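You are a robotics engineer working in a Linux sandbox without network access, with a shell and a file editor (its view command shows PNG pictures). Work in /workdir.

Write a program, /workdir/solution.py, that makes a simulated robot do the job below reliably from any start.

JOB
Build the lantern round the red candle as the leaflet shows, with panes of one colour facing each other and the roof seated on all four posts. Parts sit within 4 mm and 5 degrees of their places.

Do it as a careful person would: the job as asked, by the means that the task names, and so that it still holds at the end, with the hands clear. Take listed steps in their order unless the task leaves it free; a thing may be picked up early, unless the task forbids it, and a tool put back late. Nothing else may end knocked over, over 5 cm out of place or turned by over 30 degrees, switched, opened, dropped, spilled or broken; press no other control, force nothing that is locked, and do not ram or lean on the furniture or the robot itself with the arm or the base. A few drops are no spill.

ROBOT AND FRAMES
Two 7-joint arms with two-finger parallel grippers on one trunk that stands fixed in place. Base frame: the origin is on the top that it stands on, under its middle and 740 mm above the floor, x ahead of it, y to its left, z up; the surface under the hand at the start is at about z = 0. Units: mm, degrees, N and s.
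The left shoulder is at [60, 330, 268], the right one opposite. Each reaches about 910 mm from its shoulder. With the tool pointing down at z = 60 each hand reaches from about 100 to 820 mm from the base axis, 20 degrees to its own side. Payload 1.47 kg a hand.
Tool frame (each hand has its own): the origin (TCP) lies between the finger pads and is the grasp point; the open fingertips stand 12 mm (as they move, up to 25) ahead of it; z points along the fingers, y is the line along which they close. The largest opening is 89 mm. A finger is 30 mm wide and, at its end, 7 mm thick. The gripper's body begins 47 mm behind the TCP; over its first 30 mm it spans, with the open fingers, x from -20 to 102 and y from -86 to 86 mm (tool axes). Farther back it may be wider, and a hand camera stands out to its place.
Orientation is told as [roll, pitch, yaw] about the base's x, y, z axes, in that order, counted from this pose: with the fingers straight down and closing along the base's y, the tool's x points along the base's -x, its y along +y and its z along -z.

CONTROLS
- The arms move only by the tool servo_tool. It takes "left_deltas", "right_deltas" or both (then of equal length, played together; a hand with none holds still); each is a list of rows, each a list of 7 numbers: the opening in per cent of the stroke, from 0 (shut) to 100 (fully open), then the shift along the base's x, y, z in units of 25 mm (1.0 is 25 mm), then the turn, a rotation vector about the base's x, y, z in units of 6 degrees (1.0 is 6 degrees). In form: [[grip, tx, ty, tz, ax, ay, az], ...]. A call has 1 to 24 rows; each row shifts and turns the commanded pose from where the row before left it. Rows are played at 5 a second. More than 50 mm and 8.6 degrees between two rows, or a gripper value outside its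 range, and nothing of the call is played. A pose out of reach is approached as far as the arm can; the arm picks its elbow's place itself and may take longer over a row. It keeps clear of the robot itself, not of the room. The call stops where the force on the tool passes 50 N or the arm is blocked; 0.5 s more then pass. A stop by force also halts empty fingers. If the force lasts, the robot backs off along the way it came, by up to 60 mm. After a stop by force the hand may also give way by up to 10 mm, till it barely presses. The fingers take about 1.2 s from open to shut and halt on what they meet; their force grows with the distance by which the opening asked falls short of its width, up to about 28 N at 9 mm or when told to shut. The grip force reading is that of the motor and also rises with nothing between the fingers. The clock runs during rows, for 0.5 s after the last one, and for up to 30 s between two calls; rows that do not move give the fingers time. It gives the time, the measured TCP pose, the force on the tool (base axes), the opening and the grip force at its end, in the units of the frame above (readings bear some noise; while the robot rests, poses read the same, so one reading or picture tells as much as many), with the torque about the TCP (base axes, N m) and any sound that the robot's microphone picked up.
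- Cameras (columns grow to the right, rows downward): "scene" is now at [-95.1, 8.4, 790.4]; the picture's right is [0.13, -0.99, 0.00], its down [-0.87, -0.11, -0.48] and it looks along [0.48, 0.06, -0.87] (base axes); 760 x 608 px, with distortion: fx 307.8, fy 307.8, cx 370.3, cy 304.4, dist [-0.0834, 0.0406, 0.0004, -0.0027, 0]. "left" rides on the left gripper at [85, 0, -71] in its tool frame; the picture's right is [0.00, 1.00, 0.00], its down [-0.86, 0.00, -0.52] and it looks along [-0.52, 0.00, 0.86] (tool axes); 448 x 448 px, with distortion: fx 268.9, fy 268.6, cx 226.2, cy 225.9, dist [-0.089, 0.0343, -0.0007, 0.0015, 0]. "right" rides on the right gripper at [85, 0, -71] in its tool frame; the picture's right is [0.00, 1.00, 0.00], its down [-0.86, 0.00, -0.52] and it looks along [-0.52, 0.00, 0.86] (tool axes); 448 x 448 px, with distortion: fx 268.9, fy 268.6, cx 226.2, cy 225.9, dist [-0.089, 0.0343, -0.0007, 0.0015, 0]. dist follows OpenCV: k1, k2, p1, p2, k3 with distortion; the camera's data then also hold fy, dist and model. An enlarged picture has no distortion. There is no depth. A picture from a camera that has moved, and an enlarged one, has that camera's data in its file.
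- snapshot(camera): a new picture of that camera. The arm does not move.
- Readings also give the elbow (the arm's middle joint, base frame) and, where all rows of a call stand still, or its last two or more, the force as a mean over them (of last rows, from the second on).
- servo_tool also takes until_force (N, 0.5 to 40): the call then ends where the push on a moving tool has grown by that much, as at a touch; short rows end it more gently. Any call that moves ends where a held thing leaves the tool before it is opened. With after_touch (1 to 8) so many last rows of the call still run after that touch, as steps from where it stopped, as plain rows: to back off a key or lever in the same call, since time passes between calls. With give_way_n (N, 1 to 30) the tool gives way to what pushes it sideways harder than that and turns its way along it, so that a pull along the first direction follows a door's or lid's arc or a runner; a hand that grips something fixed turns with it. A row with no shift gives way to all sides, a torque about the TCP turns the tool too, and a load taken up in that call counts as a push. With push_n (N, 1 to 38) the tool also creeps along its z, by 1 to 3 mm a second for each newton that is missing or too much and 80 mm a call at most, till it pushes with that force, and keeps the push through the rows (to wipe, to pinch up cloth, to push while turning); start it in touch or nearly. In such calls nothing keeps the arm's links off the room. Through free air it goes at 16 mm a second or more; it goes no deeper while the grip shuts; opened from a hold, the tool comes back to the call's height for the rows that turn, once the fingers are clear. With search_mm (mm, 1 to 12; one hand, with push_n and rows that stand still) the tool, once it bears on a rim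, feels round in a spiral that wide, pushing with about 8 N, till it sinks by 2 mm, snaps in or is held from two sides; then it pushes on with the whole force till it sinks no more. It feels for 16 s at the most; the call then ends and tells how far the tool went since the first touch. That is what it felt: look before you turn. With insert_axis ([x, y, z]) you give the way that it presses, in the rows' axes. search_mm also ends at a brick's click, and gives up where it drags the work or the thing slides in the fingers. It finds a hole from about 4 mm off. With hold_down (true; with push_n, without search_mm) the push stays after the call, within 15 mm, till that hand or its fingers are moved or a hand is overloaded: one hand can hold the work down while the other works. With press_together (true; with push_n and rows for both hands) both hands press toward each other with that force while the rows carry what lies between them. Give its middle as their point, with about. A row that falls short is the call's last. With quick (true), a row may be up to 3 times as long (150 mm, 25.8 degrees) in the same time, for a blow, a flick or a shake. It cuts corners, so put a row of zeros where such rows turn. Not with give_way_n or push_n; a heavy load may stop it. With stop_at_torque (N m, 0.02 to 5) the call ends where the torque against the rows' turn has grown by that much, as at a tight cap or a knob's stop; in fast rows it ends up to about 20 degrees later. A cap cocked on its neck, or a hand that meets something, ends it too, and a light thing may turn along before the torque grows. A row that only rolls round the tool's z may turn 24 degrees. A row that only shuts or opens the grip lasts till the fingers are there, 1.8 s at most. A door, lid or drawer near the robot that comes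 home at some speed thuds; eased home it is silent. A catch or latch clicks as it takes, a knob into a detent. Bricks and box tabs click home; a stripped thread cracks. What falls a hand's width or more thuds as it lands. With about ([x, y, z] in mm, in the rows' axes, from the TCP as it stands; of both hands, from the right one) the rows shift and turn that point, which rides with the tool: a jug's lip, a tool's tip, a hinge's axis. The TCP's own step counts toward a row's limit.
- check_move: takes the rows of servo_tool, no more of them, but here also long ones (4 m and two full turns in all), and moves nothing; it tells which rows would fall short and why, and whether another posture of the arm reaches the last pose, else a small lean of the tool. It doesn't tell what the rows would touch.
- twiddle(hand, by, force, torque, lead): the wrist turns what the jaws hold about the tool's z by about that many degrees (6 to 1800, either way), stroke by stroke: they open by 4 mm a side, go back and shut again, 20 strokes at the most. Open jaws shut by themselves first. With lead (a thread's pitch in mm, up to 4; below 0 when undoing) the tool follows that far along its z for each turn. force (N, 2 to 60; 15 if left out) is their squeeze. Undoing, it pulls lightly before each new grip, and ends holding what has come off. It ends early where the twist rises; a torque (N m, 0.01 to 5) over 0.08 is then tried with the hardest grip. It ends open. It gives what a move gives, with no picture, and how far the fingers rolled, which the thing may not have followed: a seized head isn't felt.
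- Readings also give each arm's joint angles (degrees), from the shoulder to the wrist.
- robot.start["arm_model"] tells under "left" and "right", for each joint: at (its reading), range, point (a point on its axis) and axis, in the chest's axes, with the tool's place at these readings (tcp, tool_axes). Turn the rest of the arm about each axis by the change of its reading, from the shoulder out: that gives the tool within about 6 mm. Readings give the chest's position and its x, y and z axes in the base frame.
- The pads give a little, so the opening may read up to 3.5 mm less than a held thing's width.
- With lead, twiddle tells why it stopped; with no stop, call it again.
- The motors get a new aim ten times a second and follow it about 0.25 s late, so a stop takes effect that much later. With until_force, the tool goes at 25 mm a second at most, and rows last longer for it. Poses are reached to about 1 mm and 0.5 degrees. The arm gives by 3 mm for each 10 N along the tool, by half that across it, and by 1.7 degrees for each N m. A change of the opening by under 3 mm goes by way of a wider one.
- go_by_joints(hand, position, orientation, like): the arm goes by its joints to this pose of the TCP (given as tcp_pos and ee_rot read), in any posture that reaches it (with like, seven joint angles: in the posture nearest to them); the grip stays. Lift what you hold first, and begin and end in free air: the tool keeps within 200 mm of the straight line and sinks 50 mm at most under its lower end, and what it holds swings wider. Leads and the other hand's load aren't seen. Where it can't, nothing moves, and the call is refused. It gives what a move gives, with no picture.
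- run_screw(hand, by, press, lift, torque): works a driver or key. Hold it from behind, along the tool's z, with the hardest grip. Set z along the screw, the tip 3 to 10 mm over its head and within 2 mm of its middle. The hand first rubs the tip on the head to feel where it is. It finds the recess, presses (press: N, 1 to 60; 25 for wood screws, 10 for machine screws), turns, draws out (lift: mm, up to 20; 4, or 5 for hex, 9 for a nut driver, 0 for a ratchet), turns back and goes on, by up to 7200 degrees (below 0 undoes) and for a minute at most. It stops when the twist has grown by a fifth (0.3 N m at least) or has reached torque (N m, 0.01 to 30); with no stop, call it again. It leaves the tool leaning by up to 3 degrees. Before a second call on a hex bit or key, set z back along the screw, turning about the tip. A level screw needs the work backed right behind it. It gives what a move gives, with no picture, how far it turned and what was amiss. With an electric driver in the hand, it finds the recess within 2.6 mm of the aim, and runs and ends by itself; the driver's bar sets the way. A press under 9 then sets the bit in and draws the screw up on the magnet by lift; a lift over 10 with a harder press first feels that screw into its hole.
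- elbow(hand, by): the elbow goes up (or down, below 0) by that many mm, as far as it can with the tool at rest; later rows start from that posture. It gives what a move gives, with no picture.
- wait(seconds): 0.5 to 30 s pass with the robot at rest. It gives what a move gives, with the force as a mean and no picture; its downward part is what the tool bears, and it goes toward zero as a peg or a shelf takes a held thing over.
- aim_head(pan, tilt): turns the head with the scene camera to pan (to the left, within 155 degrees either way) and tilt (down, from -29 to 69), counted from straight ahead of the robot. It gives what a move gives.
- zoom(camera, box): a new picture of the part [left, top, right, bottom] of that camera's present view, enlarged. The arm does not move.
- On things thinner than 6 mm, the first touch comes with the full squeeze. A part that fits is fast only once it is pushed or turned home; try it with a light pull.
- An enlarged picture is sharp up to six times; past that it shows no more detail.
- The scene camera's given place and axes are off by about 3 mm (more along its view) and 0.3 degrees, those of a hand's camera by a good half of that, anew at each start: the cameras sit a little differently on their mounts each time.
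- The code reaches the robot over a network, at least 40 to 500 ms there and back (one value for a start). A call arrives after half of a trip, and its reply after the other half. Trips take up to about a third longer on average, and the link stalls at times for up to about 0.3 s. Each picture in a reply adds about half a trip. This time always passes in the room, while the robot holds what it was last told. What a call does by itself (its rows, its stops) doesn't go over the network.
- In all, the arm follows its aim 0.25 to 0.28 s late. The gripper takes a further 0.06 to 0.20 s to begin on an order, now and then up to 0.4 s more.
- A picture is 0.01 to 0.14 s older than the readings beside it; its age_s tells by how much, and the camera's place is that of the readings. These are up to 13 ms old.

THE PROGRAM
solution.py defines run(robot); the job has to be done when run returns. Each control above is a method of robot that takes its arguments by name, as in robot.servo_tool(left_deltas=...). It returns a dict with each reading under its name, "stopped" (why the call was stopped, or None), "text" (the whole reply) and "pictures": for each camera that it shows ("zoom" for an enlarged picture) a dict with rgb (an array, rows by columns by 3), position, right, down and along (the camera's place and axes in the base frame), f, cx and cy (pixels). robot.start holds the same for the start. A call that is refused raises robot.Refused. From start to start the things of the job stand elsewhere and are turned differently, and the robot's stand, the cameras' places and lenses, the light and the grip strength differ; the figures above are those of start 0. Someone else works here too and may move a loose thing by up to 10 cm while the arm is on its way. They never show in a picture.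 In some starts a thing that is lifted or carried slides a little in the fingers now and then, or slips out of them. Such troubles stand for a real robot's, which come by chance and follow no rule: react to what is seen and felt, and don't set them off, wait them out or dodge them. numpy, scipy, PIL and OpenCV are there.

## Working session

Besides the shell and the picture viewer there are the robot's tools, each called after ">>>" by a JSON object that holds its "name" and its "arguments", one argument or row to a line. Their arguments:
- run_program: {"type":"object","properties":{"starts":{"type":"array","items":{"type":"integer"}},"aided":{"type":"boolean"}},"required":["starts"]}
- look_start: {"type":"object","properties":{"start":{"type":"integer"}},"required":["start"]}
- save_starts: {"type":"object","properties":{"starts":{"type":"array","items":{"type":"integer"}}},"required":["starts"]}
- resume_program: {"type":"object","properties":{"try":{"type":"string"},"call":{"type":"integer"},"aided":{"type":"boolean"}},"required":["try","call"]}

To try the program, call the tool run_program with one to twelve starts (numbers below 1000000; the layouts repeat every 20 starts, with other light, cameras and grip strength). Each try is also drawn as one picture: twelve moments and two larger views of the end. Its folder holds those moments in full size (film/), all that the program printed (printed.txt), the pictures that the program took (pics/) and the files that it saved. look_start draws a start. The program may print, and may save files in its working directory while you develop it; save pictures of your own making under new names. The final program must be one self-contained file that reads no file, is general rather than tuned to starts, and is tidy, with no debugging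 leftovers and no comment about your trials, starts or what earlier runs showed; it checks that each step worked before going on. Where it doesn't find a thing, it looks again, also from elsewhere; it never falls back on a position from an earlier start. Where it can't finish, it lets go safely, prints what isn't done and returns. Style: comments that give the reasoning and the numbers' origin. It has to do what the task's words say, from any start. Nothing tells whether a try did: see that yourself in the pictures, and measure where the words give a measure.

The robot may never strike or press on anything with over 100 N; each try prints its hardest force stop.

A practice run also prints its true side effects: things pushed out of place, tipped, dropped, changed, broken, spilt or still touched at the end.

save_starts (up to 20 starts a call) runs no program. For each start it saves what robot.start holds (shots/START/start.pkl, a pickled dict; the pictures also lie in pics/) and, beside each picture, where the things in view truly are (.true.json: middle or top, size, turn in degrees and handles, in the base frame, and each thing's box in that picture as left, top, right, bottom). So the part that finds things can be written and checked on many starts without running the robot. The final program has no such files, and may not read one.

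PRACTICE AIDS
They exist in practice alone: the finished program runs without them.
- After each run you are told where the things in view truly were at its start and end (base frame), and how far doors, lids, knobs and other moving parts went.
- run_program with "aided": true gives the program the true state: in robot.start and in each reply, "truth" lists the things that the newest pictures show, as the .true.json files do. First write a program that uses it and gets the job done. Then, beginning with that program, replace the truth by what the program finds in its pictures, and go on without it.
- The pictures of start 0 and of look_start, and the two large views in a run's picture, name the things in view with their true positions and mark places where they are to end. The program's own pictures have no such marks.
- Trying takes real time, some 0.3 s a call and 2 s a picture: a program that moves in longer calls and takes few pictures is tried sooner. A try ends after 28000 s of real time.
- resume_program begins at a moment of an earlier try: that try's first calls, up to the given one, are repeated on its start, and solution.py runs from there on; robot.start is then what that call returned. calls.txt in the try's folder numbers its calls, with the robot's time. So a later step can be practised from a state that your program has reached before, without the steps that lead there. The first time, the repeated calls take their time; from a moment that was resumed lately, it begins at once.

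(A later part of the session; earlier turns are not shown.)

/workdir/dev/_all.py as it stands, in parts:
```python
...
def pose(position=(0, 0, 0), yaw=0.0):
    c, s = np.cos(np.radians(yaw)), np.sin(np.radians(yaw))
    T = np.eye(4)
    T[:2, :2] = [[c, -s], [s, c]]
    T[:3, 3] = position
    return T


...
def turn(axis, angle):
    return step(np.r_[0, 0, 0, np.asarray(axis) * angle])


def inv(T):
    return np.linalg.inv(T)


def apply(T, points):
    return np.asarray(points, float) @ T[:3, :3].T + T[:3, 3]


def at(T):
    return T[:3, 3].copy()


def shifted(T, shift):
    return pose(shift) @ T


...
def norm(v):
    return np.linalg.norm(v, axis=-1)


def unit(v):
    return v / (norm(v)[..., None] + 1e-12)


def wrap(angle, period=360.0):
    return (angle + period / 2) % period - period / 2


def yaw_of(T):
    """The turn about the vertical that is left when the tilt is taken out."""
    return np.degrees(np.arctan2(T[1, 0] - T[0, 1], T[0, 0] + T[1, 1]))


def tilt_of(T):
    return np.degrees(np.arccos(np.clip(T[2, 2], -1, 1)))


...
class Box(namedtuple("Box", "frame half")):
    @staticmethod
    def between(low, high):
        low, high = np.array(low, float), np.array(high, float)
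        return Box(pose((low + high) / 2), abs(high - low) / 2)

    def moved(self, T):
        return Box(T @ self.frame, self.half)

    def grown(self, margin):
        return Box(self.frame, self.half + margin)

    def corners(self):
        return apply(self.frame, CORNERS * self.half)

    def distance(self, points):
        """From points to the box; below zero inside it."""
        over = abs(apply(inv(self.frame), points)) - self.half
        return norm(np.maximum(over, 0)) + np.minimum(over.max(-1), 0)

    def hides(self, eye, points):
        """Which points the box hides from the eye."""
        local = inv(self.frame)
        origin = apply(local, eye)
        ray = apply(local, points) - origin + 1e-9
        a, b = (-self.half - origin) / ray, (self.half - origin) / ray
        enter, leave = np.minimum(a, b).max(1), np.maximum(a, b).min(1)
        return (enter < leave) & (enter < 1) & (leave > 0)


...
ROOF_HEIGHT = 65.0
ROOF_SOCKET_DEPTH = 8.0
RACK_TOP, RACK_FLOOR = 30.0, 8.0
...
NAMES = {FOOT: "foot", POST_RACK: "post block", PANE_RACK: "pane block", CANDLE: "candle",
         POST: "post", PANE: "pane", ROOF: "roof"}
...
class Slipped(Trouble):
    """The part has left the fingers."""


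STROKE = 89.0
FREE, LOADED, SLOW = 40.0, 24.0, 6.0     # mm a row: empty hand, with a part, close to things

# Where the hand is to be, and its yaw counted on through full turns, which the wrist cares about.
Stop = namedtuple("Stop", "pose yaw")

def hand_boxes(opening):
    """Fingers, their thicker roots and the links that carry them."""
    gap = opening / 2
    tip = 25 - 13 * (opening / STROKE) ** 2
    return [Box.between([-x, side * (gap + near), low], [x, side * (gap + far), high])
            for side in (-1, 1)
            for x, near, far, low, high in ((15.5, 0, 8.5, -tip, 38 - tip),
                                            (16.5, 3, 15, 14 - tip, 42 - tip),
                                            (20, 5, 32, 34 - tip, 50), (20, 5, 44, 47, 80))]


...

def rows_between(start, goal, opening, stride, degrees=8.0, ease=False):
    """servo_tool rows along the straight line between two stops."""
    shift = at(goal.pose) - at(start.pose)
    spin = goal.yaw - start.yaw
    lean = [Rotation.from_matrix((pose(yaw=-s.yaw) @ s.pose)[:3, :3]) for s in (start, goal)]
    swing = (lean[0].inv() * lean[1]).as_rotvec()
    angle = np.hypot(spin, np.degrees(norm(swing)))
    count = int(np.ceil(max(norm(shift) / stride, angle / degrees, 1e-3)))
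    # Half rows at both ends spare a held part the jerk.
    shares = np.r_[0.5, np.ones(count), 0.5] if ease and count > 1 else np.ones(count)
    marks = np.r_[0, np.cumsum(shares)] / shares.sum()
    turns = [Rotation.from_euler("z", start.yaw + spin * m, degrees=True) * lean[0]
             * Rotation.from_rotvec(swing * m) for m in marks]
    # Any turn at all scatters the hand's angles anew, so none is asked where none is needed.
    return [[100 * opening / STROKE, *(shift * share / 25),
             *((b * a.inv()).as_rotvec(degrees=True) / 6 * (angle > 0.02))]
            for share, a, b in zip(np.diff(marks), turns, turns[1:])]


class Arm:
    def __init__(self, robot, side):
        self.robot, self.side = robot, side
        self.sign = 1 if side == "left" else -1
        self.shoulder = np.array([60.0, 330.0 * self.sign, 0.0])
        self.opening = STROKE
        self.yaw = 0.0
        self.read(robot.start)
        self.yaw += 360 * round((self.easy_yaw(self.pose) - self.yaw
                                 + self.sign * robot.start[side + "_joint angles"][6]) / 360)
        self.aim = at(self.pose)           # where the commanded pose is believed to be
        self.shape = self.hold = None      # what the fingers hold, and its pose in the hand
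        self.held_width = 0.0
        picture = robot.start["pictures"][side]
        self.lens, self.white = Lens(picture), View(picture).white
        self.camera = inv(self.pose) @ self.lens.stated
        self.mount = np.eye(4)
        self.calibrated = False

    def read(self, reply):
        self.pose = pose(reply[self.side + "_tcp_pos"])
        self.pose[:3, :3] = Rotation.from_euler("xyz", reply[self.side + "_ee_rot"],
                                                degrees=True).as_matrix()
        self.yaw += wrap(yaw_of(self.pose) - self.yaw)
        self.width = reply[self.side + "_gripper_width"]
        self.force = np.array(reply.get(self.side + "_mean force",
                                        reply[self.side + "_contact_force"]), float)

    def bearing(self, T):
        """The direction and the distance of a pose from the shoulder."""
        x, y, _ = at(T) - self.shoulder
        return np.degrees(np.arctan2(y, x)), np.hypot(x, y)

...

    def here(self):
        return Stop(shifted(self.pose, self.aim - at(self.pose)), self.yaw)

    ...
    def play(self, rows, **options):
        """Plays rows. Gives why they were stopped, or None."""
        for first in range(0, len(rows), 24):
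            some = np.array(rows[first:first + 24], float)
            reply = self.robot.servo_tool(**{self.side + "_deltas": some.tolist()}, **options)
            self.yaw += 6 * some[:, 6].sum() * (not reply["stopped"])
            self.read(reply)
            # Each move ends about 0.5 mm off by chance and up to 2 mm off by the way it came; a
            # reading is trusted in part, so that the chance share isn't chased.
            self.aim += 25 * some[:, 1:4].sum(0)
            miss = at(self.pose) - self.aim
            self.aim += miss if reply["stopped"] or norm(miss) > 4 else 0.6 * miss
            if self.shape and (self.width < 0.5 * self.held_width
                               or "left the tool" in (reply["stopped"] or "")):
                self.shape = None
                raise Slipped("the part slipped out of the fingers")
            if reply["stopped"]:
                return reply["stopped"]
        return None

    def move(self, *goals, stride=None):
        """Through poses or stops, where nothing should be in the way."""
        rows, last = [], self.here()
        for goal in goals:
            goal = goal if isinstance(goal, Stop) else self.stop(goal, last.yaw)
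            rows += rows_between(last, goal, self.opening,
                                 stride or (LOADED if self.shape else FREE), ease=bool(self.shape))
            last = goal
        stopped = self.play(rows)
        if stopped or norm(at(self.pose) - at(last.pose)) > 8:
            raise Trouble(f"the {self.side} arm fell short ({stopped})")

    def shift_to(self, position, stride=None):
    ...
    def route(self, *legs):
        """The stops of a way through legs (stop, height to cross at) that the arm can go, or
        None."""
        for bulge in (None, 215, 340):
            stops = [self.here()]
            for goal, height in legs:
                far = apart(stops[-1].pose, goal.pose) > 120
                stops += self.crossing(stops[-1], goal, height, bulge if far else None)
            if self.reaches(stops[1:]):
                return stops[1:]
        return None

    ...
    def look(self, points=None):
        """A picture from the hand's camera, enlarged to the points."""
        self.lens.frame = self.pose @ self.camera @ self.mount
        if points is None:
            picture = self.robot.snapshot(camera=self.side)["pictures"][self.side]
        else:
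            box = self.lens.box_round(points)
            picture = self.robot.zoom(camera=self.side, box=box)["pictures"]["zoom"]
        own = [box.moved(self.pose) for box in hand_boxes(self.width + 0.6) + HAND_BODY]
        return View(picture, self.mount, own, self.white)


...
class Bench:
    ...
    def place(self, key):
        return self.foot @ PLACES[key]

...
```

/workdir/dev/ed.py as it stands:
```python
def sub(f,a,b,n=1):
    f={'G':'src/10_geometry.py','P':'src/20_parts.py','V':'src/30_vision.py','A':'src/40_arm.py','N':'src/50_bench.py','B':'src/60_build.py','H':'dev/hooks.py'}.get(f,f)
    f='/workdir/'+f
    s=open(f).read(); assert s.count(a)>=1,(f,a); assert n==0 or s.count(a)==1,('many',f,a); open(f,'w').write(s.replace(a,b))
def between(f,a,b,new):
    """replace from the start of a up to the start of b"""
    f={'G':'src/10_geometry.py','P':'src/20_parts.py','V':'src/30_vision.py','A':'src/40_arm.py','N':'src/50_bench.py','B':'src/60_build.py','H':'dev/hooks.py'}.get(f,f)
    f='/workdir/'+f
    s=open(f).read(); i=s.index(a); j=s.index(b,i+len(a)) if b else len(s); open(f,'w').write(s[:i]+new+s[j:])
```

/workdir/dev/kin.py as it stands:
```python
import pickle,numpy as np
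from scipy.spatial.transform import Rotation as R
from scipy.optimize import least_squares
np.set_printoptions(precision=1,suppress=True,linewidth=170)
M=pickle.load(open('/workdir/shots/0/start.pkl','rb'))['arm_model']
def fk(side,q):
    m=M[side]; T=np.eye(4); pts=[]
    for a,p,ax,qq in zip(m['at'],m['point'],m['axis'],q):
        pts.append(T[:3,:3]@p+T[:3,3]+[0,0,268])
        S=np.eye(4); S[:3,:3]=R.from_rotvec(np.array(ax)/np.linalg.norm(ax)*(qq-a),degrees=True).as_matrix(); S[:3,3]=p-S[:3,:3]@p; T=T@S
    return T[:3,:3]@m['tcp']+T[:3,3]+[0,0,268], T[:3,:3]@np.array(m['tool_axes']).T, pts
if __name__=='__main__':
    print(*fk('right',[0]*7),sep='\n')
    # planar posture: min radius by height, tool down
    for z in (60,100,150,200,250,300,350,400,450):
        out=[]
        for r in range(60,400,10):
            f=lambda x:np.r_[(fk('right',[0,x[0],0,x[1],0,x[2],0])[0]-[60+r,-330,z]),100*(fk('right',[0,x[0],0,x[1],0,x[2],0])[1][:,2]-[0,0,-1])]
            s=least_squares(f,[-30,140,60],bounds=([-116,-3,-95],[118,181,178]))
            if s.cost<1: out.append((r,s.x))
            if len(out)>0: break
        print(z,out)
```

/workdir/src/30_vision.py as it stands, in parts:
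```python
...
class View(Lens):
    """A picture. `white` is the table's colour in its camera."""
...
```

View /workdir/dev/a.png

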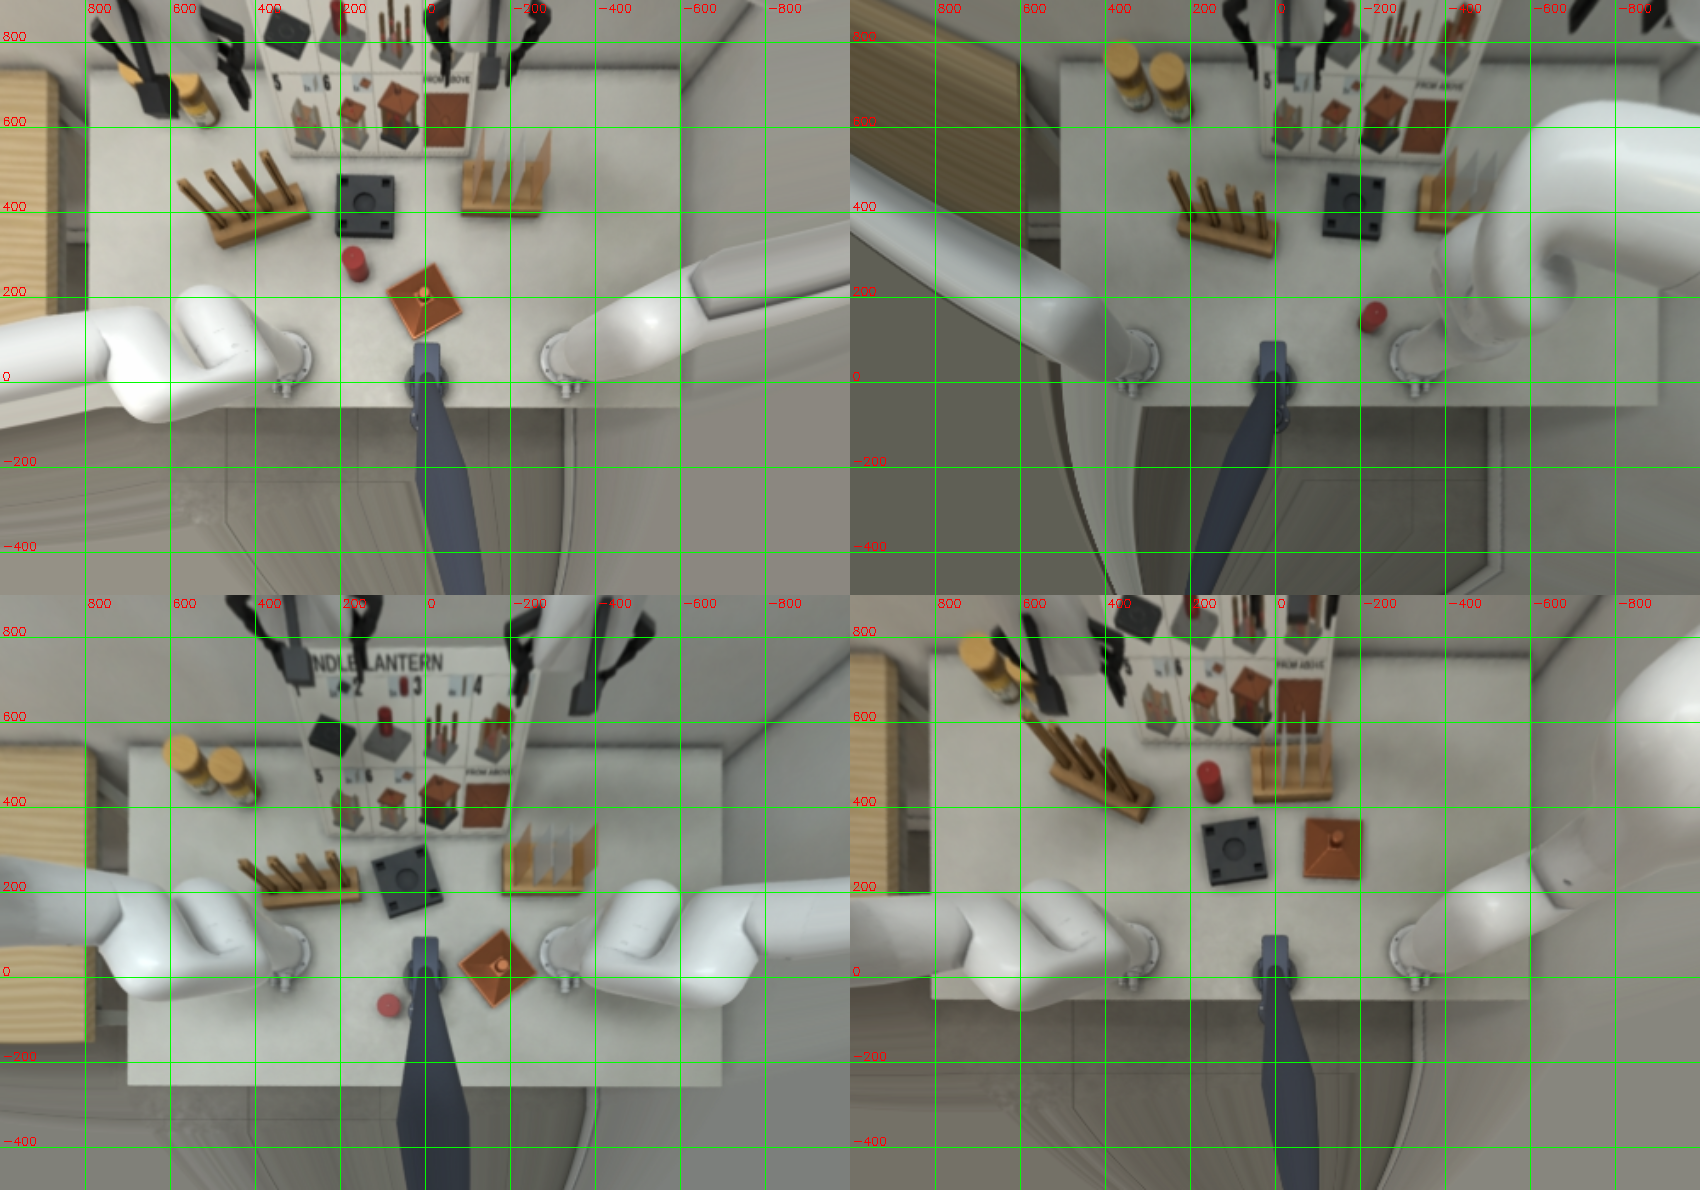

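```bash
cd /workdir && cp -r src dev/src_v2
cat > /tmp/e3.py <<'EOF'
import sys; sys.path.insert(0,'/workdir/dev')
from ed import *
sub('P','ROOF_SOCKET_DEPTH = 8.0','ROOF_SOCKET_DEPTH = 10.0')
sub('G','''def inv(T):''','''def swing(a, b):
    """The least turn that takes the direction a to b."""
    axis = np.cross(a, b)
    return turn(unit(axis), np.degrees(np.arctan2(norm(axis), a @ b)))


def inv(T):''')
sub('G','''    def moved(self, T):''','''    @staticmethod
    def along(a, b, radius):
        return Box(shifted(swing(Z, b - a), (a + b) / 2), np.array([radius, radius, norm(b - a) / 2]))

    def moved(self, T):''')
sub('G','''    def distance(self, points):''','''    def dots(self):
        """Points all over the box, 12 mm apart at most."""
        axes = [np.linspace(-h, h, int(h / 6) + 2) for h in self.half]
        grid = np.stack(np.meshgrid(*axes), -1).reshape(-1, 3)
        return apply(self.frame, grid[np.isclose(abs(grid), self.half).any(1)])

    def distance(self, points):''')

# ---- arm
sub('A','''    """The part has left the fingers."""
''','''    """The part has left the fingers."""

    def __init__(self, shape, place):
        super().__init__(f"the {NAMES[shape]} has slipped out of the fingers")
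        self.shape, self.place = shape, place
''')
between('A','def hand_boxes(opening):','def rows_between','''def tip_length(opening):
    """How far the fingertips stand ahead of the TCP: they come forward as they shut."""
    return 25 - 13 * (opening / STROKE) ** 2


def finger_boxes(opening):
    """The two fingers first, then their thicker roots and the links that carry them."""
    gap, tip = opening / 2, tip_length(opening)
    return [Box.between([-x, side * (gap + near), low], [x, side * (gap + far), high])
            for x, near, far, low, high in ((15.5, 0, 8.5, -tip, 38 - tip),
                                            (16.5, 3, 15, 14 - tip, 42 - tip),
                                            (20, 5, 32, 34 - tip, 50), (20, 5, 44, 47, 80))
            for side in (-1, 1)]


# The gripper's housing and the wrist, the camera on its stalk, and the mast that bears the head.
HAND_BODY = [Box.between([-40, -56, 50], [40, 56, 170]), Box.between([-52, -52, 170], [52, 52, 330])]
HAND_CAMERA = Box.between([-103, -18, 47], [-40, 18, 130])
MAST = Box.between([-30, -30, 0], [45, 30, 700])


''')
sub('A','''    swing = (lean[0].inv() * lean[1]).as_rotvec()
    angle = np.hypot(spin, np.degrees(norm(swing)))''','''    tilt = (lean[0].inv() * lean[1]).as_rotvec()
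    angle = abs(spin) + np.degrees(norm(tilt))''')
sub('A','Rotation.from_rotvec(swing * m)','Rotation.from_rotvec(tilt * m)')
sub('A','''        self.shoulder = np.array([60.0, 330.0 * self.sign, 0.0])
''','''        self.shoulder = np.array([60.0, 330.0 * self.sign, 0.0])      # seen from above
        self.partner = None
''')
sub('A','''        self.yaw += 360 * round((self.easy_yaw(self.pose) - self.yaw
                                 + self.sign * robot.start[side + "_joint angles"][6]) / 360)''','''        self.yaw += 360 * round((self.easy_yaw(self.pose) + self.sign * self.joints[6] - self.yaw)
                                / 360)''')
sub('A','''        self.width = reply[self.side + "_gripper_width"]
''','''        self.width = reply[self.side + "_gripper_width"]
        self.joints = reply[self.side + "_joint angles"]
        self.elbow = np.array(reply[self.side + "_elbow"], float)
''')
between('A','    def bearing(self, T):','    def here(self):','''    def hand(self):
        return [box.moved(self.pose) for box in finger_boxes(self.width + 0.6) + HAND_BODY]

    def limbs(self):
        """Boxes round the column, the shoulder's housing, the upper arm and the forearm."""
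        base = pose(self.shoulder, -self.sign * self.joints[0])
        return [Box.between([-65, -65, 0], [65, 65, 200]).moved(base),
                Box.between([-65, -110, 200], [65, 110, 335]).moved(base),
                Box.along(self.shoulder + SHOULDER_HEIGHT * Z, self.elbow, 70),
                Box.along(self.elbow, apply(self.pose, WRIST * Z), 60)]

    def bearing(self, T):
        """The direction and the distance of a pose from the shoulder."""
        x, y, _ = at(T) - self.shoulder
        return np.degrees(np.arctan2(y, x)), np.hypot(x, y)

    def easy_yaw(self, T):
        """The yaw that leaves the last joint in the middle of its range at this place."""
        return self.bearing(T @ pose(WRIST * Z))[0] + 180 * self.sign

    def stop(self, T, near=None):
        """A stop at the pose, wound up as nearly as can be to the yaw `near` (or the present)."""
        near = self.yaw if near is None else near
        return Stop(T, near + wrap(yaw_of(T) - near))

    def stretch(self, T):
        """From the shoulder to the end of the forearm, which is 76 mm short of the hand's axis.
        By the arm's model the elbow allows 135 to 645 mm."""
        wrist = T @ pose(WRIST * Z)
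        return np.hypot(self.bearing(wrist)[1] - 76, wrist[2, 3] - SHOULDER_HEIGHT)

    def windings(self, T):
        """The stops at a pose that the joints may allow; the elbow's swing helps the last one."""
        if tilt_of(T) > 80 or not 130 < self.stretch(T) < 650:
            return []
        easy = self.easy_yaw(T)
        stops = [self.stop(T, easy + full) for full in (-360, 0, 360)]
        return [stop for stop in stops if abs(stop.yaw - easy) < 195]

    def strain(self, stop, coming=None):
        """How awkward a stop is for the wrist and the elbow, coming from a yaw."""
        stretch = self.stretch(stop.pose)
        return (3 * max(0, abs(stop.yaw - self.easy_yaw(stop.pose)) - 130) + 2 * tilt_of(stop.pose)
                + max(0, stretch - 450) + 3 * max(0, 185 - stretch)
                + (0 if coming is None else 0.15 * abs(stop.yaw - coming)))

''')
sub('A','''STROKE = 89.0
''','''STROKE = 89.0
SHOULDER_HEIGHT = 268.0
WRIST = 247.0                            # from the TCP back to the last bend, by the arm's model
''')
sub('A','''                self.shape = None
                raise Slipped("the part slipped out of the fingers")''','''                shape, self.shape = self.shape, None
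                raise Slipped(shape, at(self.pose))''')
sub('A','''        stopped = self.play(rows)
        if stopped or''','''        stopped = self.play(rows)
        if not stopped and norm(at(self.pose) - at(last.pose)) > 8:
            stopped = self.play(rows_between(self.here(), last, self.opening, LOADED, 4))
        if stopped or''')
sub('A','for bulge in (None, 215, 340):','for bulge in (None, 215, 340, 150):')
sub('A','''        own = [box.moved(self.pose) for box in hand_boxes(self.width + 0.6) + HAND_BODY]
        return View(picture, self.mount, own, self.white)''','''        return View(picture, self.mount, self.robot_boxes(), self.white)

    def robot_boxes(self):
        return [MAST] + [box for arm in (self, self.partner) for box in arm.hand() + arm.limbs()]''')
EOF
python3 /tmp/e3.py && grep -n "def shows" -A8 src/30_vision.py
```

```text
38:    def shows(self, points, blockers=(), border=3):
39-        pixels = self.project(points)
40-        seen = ((pixels > border) & (pixels < self.size - 1 - border)).all(1)
41-        for box in [*self.blockers, *blockers]:
42-            seen &= ~box.hides(at(self.frame), points)
43-        return seen
44-
45-    def box_round(self, points):
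46-        """A zoom box that holds the points, with the picture's proportions. Beyond six times a
```

```bash
cd /workdir; wc -l src/*.py dev/*.py; cat src/10_geometry.py src/20_parts.py
```

```text
   138 src/10_geometry.py
   125 src/20_parts.py
   330 src/30_vision.py
   267 src/40_arm.py
   257 src/50_bench.py
   387 src/60_build.py
  1450 dev/_all.py
    14 dev/bp.py
    18 dev/col.py
     9 dev/ed.py
    28 dev/exp.py
    50 dev/fit0.py
    95 dev/hooks.py
    22 dev/kin.py
    24 dev/lib.py
    12 dev/mont.py
    19 dev/sheet.py
    17 dev/t1.py
    13 dev/t2.py
    17 dev/t3.py
    38 dev/t4.py
    13 dev/t5.py
    14 dev/t6.py
    15 dev/t_spot.py
  3372 total
import itertools
from collections import namedtuple

import cv2
import numpy as np
from scipy import ndimage
from scipy.optimize import least_squares
from scipy.spatial.transform import Rotation

# ----------------------------------------------------------------------------------------------
# Poses are 4 x 4 matrices; lengths are in mm, angles in degrees.
# ----------------------------------------------------------------------------------------------

X, Y, Z = np.eye(3)


def pose(position=(0, 0, 0), yaw=0.0):
    c, s = np.cos(np.radians(yaw)), np.sin(np.radians(yaw))
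    T = np.eye(4)
    T[:2, :2] = [[c, -s], [s, c]]
    T[:3, 3] = position
    return T


def step(d):
    """The pose for six numbers: a shift and a rotation vector."""
    T = pose(d[:3])
    T[:3, :3] = Rotation.from_rotvec(np.asarray(d[3:], float), degrees=True).as_matrix()
    return T


def unstep(T):
    return np.r_[T[:3, 3], Rotation.from_matrix(T[:3, :3]).as_rotvec(degrees=True)]


def turn(axis, angle):
    return step(np.r_[0, 0, 0, np.asarray(axis) * angle])


def swing(a, b):
    """The least turn that takes the direction a to b."""
    axis = np.cross(a, b)
    return turn(unit(axis), np.degrees(np.arctan2(norm(axis), a @ b)))


def inv(T):
    return np.linalg.inv(T)


def apply(T, points):
    return np.asarray(points, float) @ T[:3, :3].T + T[:3, 3]


def at(T):
    return T[:3, 3].copy()


def shifted(T, shift):
    return pose(shift) @ T


def at_height(T, z):
    return shifted(T, Z * (z - T[2, 3]))


def norm(v):
    return np.linalg.norm(v, axis=-1)


def unit(v):
    return v / (norm(v)[..., None] + 1e-12)


def wrap(angle, period=360.0):
    return (angle + period / 2) % period - period / 2


def yaw_of(T):
    """The turn about the vertical that is left when the tilt is taken out."""
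    return np.degrees(np.arctan2(T[1, 0] - T[0, 1], T[0, 0] + T[1, 1]))


def tilt_of(T):
    return np.degrees(np.arccos(np.clip(T[2, 2], -1, 1)))


def upright(T):
    return pose(at(T), yaw_of(T))


def apart(A, B):
    """The distance between two poses, seen from above."""
    return norm(at(A)[:2] - at(B)[:2])


CORNERS = np.array(list(itertools.product((-1, 1), repeat=3)), float)


class Box(namedtuple("Box", "frame half")):
    @staticmethod
    def between(low, high):
        low, high = np.array(low, float), np.array(high, float)
        return Box(pose((low + high) / 2), abs(high - low) / 2)

    @staticmethod
    def along(a, b, radius):
        return Box(shifted(swing(Z, b - a), (a + b) / 2), np.array([radius, radius, norm(b - a) / 2]))

    def moved(self, T):
        return Box(T @ self.frame, self.half)

    def grown(self, margin):
        return Box(self.frame, self.half + margin)

    def corners(self):
        return apply(self.frame, CORNERS * self.half)

    def dots(self):
        """Points all over the box, 12 mm apart at most."""
        axes = [np.linspace(-h, h, int(h / 6) + 2) for h in self.half]
        grid = np.stack(np.meshgrid(*axes), -1).reshape(-1, 3)
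        return apply(self.frame, grid[np.isclose(abs(grid), self.half).any(1)])

    def distance(self, points):
        """From points to the box; below zero inside it."""
        over = abs(apply(inv(self.frame), points)) - self.half
        return norm(np.maximum(over, 0)) + np.minimum(over.max(-1), 0)

    def hides(self, eye, points):
        """Which points the box hides from the eye."""
        local = inv(self.frame)
        origin = apply(local, eye)
        ray = apply(local, points) - origin + 1e-9
        a, b = (-self.half - origin) / ray, (self.half - origin) / ray
        enter, leave = np.minimum(a, b).max(1), np.maximum(a, b).min(1)
        return (enter < leave) & (enter < 1) & (leave > 0)


# ----------------------------------------------------------------------------------------------
# The kit. All sizes were measured on the parts in enlarged pictures.
# ----------------------------------------------------------------------------------------------

FOOT_TOP = 24.0
SOCKET = 48.0            # from the foot's middle to a socket's, along either side
SOCKET_DEPTH = 16.0
RECESS_DEPTH = 8.0
CANDLE_HEIGHT = 70.0
POST_LENGTH = 150.0
POST_TOP = FOOT_TOP - SOCKET_DEPTH + POST_LENGTH
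GROOVE_FLOOR = 5.0       # from a post's axis; grooves are 4 mm wide and 4 mm deep
PANE_WIDTH, PANE_HEIGHT = 85.0, 120.0
ROOF_HEIGHT = 65.0
ROOF_SOCKET_DEPTH = 10.0
RACK_TOP, RACK_FLOOR = 30.0, 8.0
POST_HOLES = (-82.5, -27.5, 27.5, 82.5)
PANE_SLOTS = (-66.0, -22.0, 22.0, 66.0)


def rectangle(a, b, middle=(0, 0)):
    return np.array([(a, -b), (a, b), (-a, b), (-a, -b)], float) + middle


def circle(radius):
    angle = np.radians(np.arange(0, 360, 7.5))
    return radius * np.c_[np.cos(angle), np.sin(angle)]


class Shape:
    """A part as a camera sees it: points on its edges, and the solids that fill its outline."""

    def __init__(self, paint, spacing, period=360, inner=0.4):
        self.paint, self.spacing, self.period = paint, spacing, period
        self.inner = inner                 # how surely edges within the outline show
        self.samples = np.zeros((0, 14))   # point, tangent, both faces' normals, bevel, smooth
        self.solids = []                   # corner points of convex pieces
        self.boxes = []                    # the same pieces, roughly, for hiding and clearance
        self.load = []                     # room where other parts may stand on it

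    def edge(self, p, q, a, b, bevel=0.0, smooth=False, spacing=None):
        """An edge from p to q between faces with normals a and b. A smooth one belongs to a
        curved face and shows only where it is the outline."""
        p, q = np.array(p, float), np.array(q, float)
        count = max(1, round(norm(q - p) / (spacing or self.spacing)))
        rows = [np.r_[p + (q - p) * (i + 0.5) / count, unit(q - p), a, b, bevel, smooth]
                for i in range(count)]
        self.samples = np.vstack([self.samples, rows])
        return self

    def prism(self, outline, low, high, bevel=0.0, rim_spacing=None):
        for before, p, q in zip(np.roll(outline, 1, 0), outline, np.roll(outline, -1, 0)):
            side, last = (unit(np.cross([*d, 0], Z)) for d in (q - p, p - before))
            self.edge([*p, high], [*q, high], side, Z, bevel, spacing=rim_spacing)
            self.edge([*p, low], [*q, low], side, -Z, bevel, spacing=rim_spacing)
            smooth = side @ last > 0.9
            self.edge([*p, low], [*p, high], side, last, 0 if smooth else bevel, smooth)
        self.solids.append(np.array([[*p, z] for p in outline for z in (low, high)]))
        self.boxes.append(Box.between([*outline.min(0), low], [*outline.max(0), high]))
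        return self

    def pocket(self, outline, z):
        """The rim of a hole in a top face."""
        for p, q in zip(outline, np.roll(outline, -1, 0)):
            self.edge([*p, z], [*q, z], unit(np.cross(Z, [*(q - p), 0])), Z, spacing=3.5)
        return self

    def placed(self, T, margin=0.0):
        return [box.moved(T).grown(margin) for box in self.boxes]

    def corners(self, T):
        return apply(T, np.vstack(self.solids))


def make_foot():
    shape = Shape("dark", 4, period=90, inner=1).prism(rectangle(66, 66), 0, FOOT_TOP)
    for middle in rectangle(SOCKET, SOCKET):
        shape.pocket(rectangle(9.5, 9.5, middle), FOOT_TOP)
    return shape.pocket(circle(26), FOOT_TOP)


def make_roof():
    """A plate, a hipped top on it, and a chamfered knob."""
    shape = Shape("copper", 4, period=90).prism(rectangle(66, 66), -ROOF_HEIGHT, -52)
    shape.prism(circle(14), -24, -3)
    shape.solids.append(np.r_[np.c_[rectangle(62, 62), [-52] * 4],
                              np.c_[rectangle(17, 17), [-24] * 4]])
    shape.boxes.append(Box.between([-40, -40, -52], [40, 40, -38]))
    return shape


def make_rack(a, b, holes, height):
    shape = Shape("wood", 5, period=180).prism(rectangle(a, b), 0, RACK_TOP)
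    shape.load = [Box.between([x - holes[1], -holes[2], RACK_TOP], [x + holes[1], holes[2], height])
                  for x in holes[0]]
    return shape


def make_groove():
    """The edges that a groove in its +x face adds to a post."""
    shape = Shape(None, 0.6)
    shape.edge([GROOVE_FLOOR, -1.4, 0], [GROOVE_FLOOR, 1.4, 0], X, Z)
    for side in (-1, 1):
        shape.edge([5.6, 2 * side, 0], [8.0, 2 * side, 0], -side * Y, Z)
    return shape


# The foot and the racks have their origin under their middle. Parts that get carried have it in
# the middle of their top, where the fingers hold them. A post's grooves face its +x and +y; a
# pane's width runs along its x.
FOOT = make_foot()
POST_RACK = make_rack(110, 35, (POST_HOLES, 11, 11), RACK_FLOOR + POST_LENGTH)
PANE_RACK = make_rack(90, 55, (PANE_SLOTS, 5, 44), RACK_FLOOR + PANE_HEIGHT)
CANDLE = Shape("red", 4, period=1, inner=0.1).prism(circle(25), -CANDLE_HEIGHT, 0, bevel=1.0)
POST = Shape("wood", 5, period=90).prism(rectangle(9, 9), -POST_LENGTH, 0, 0.6, rim_spacing=1.2)
PANE = Shape(None, 4, period=180).prism(rectangle(PANE_WIDTH / 2, 1.5), -PANE_HEIGHT, 0)
ROOF = make_roof()
GROOVE = make_groove()

NAMES = {FOOT: "foot", POST_RACK: "post block", PANE_RACK: "pane block", CANDLE: "candle",
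         POST: "post", PANE: "pane", ROOF: "roof"}
LENGTH = {CANDLE: CANDLE_HEIGHT, POST: POST_LENGTH, PANE: PANE_HEIGHT, ROOF: ROOF_HEIGHT}
RACKS = {POST: POST_RACK, PANE: PANE_RACK}
```

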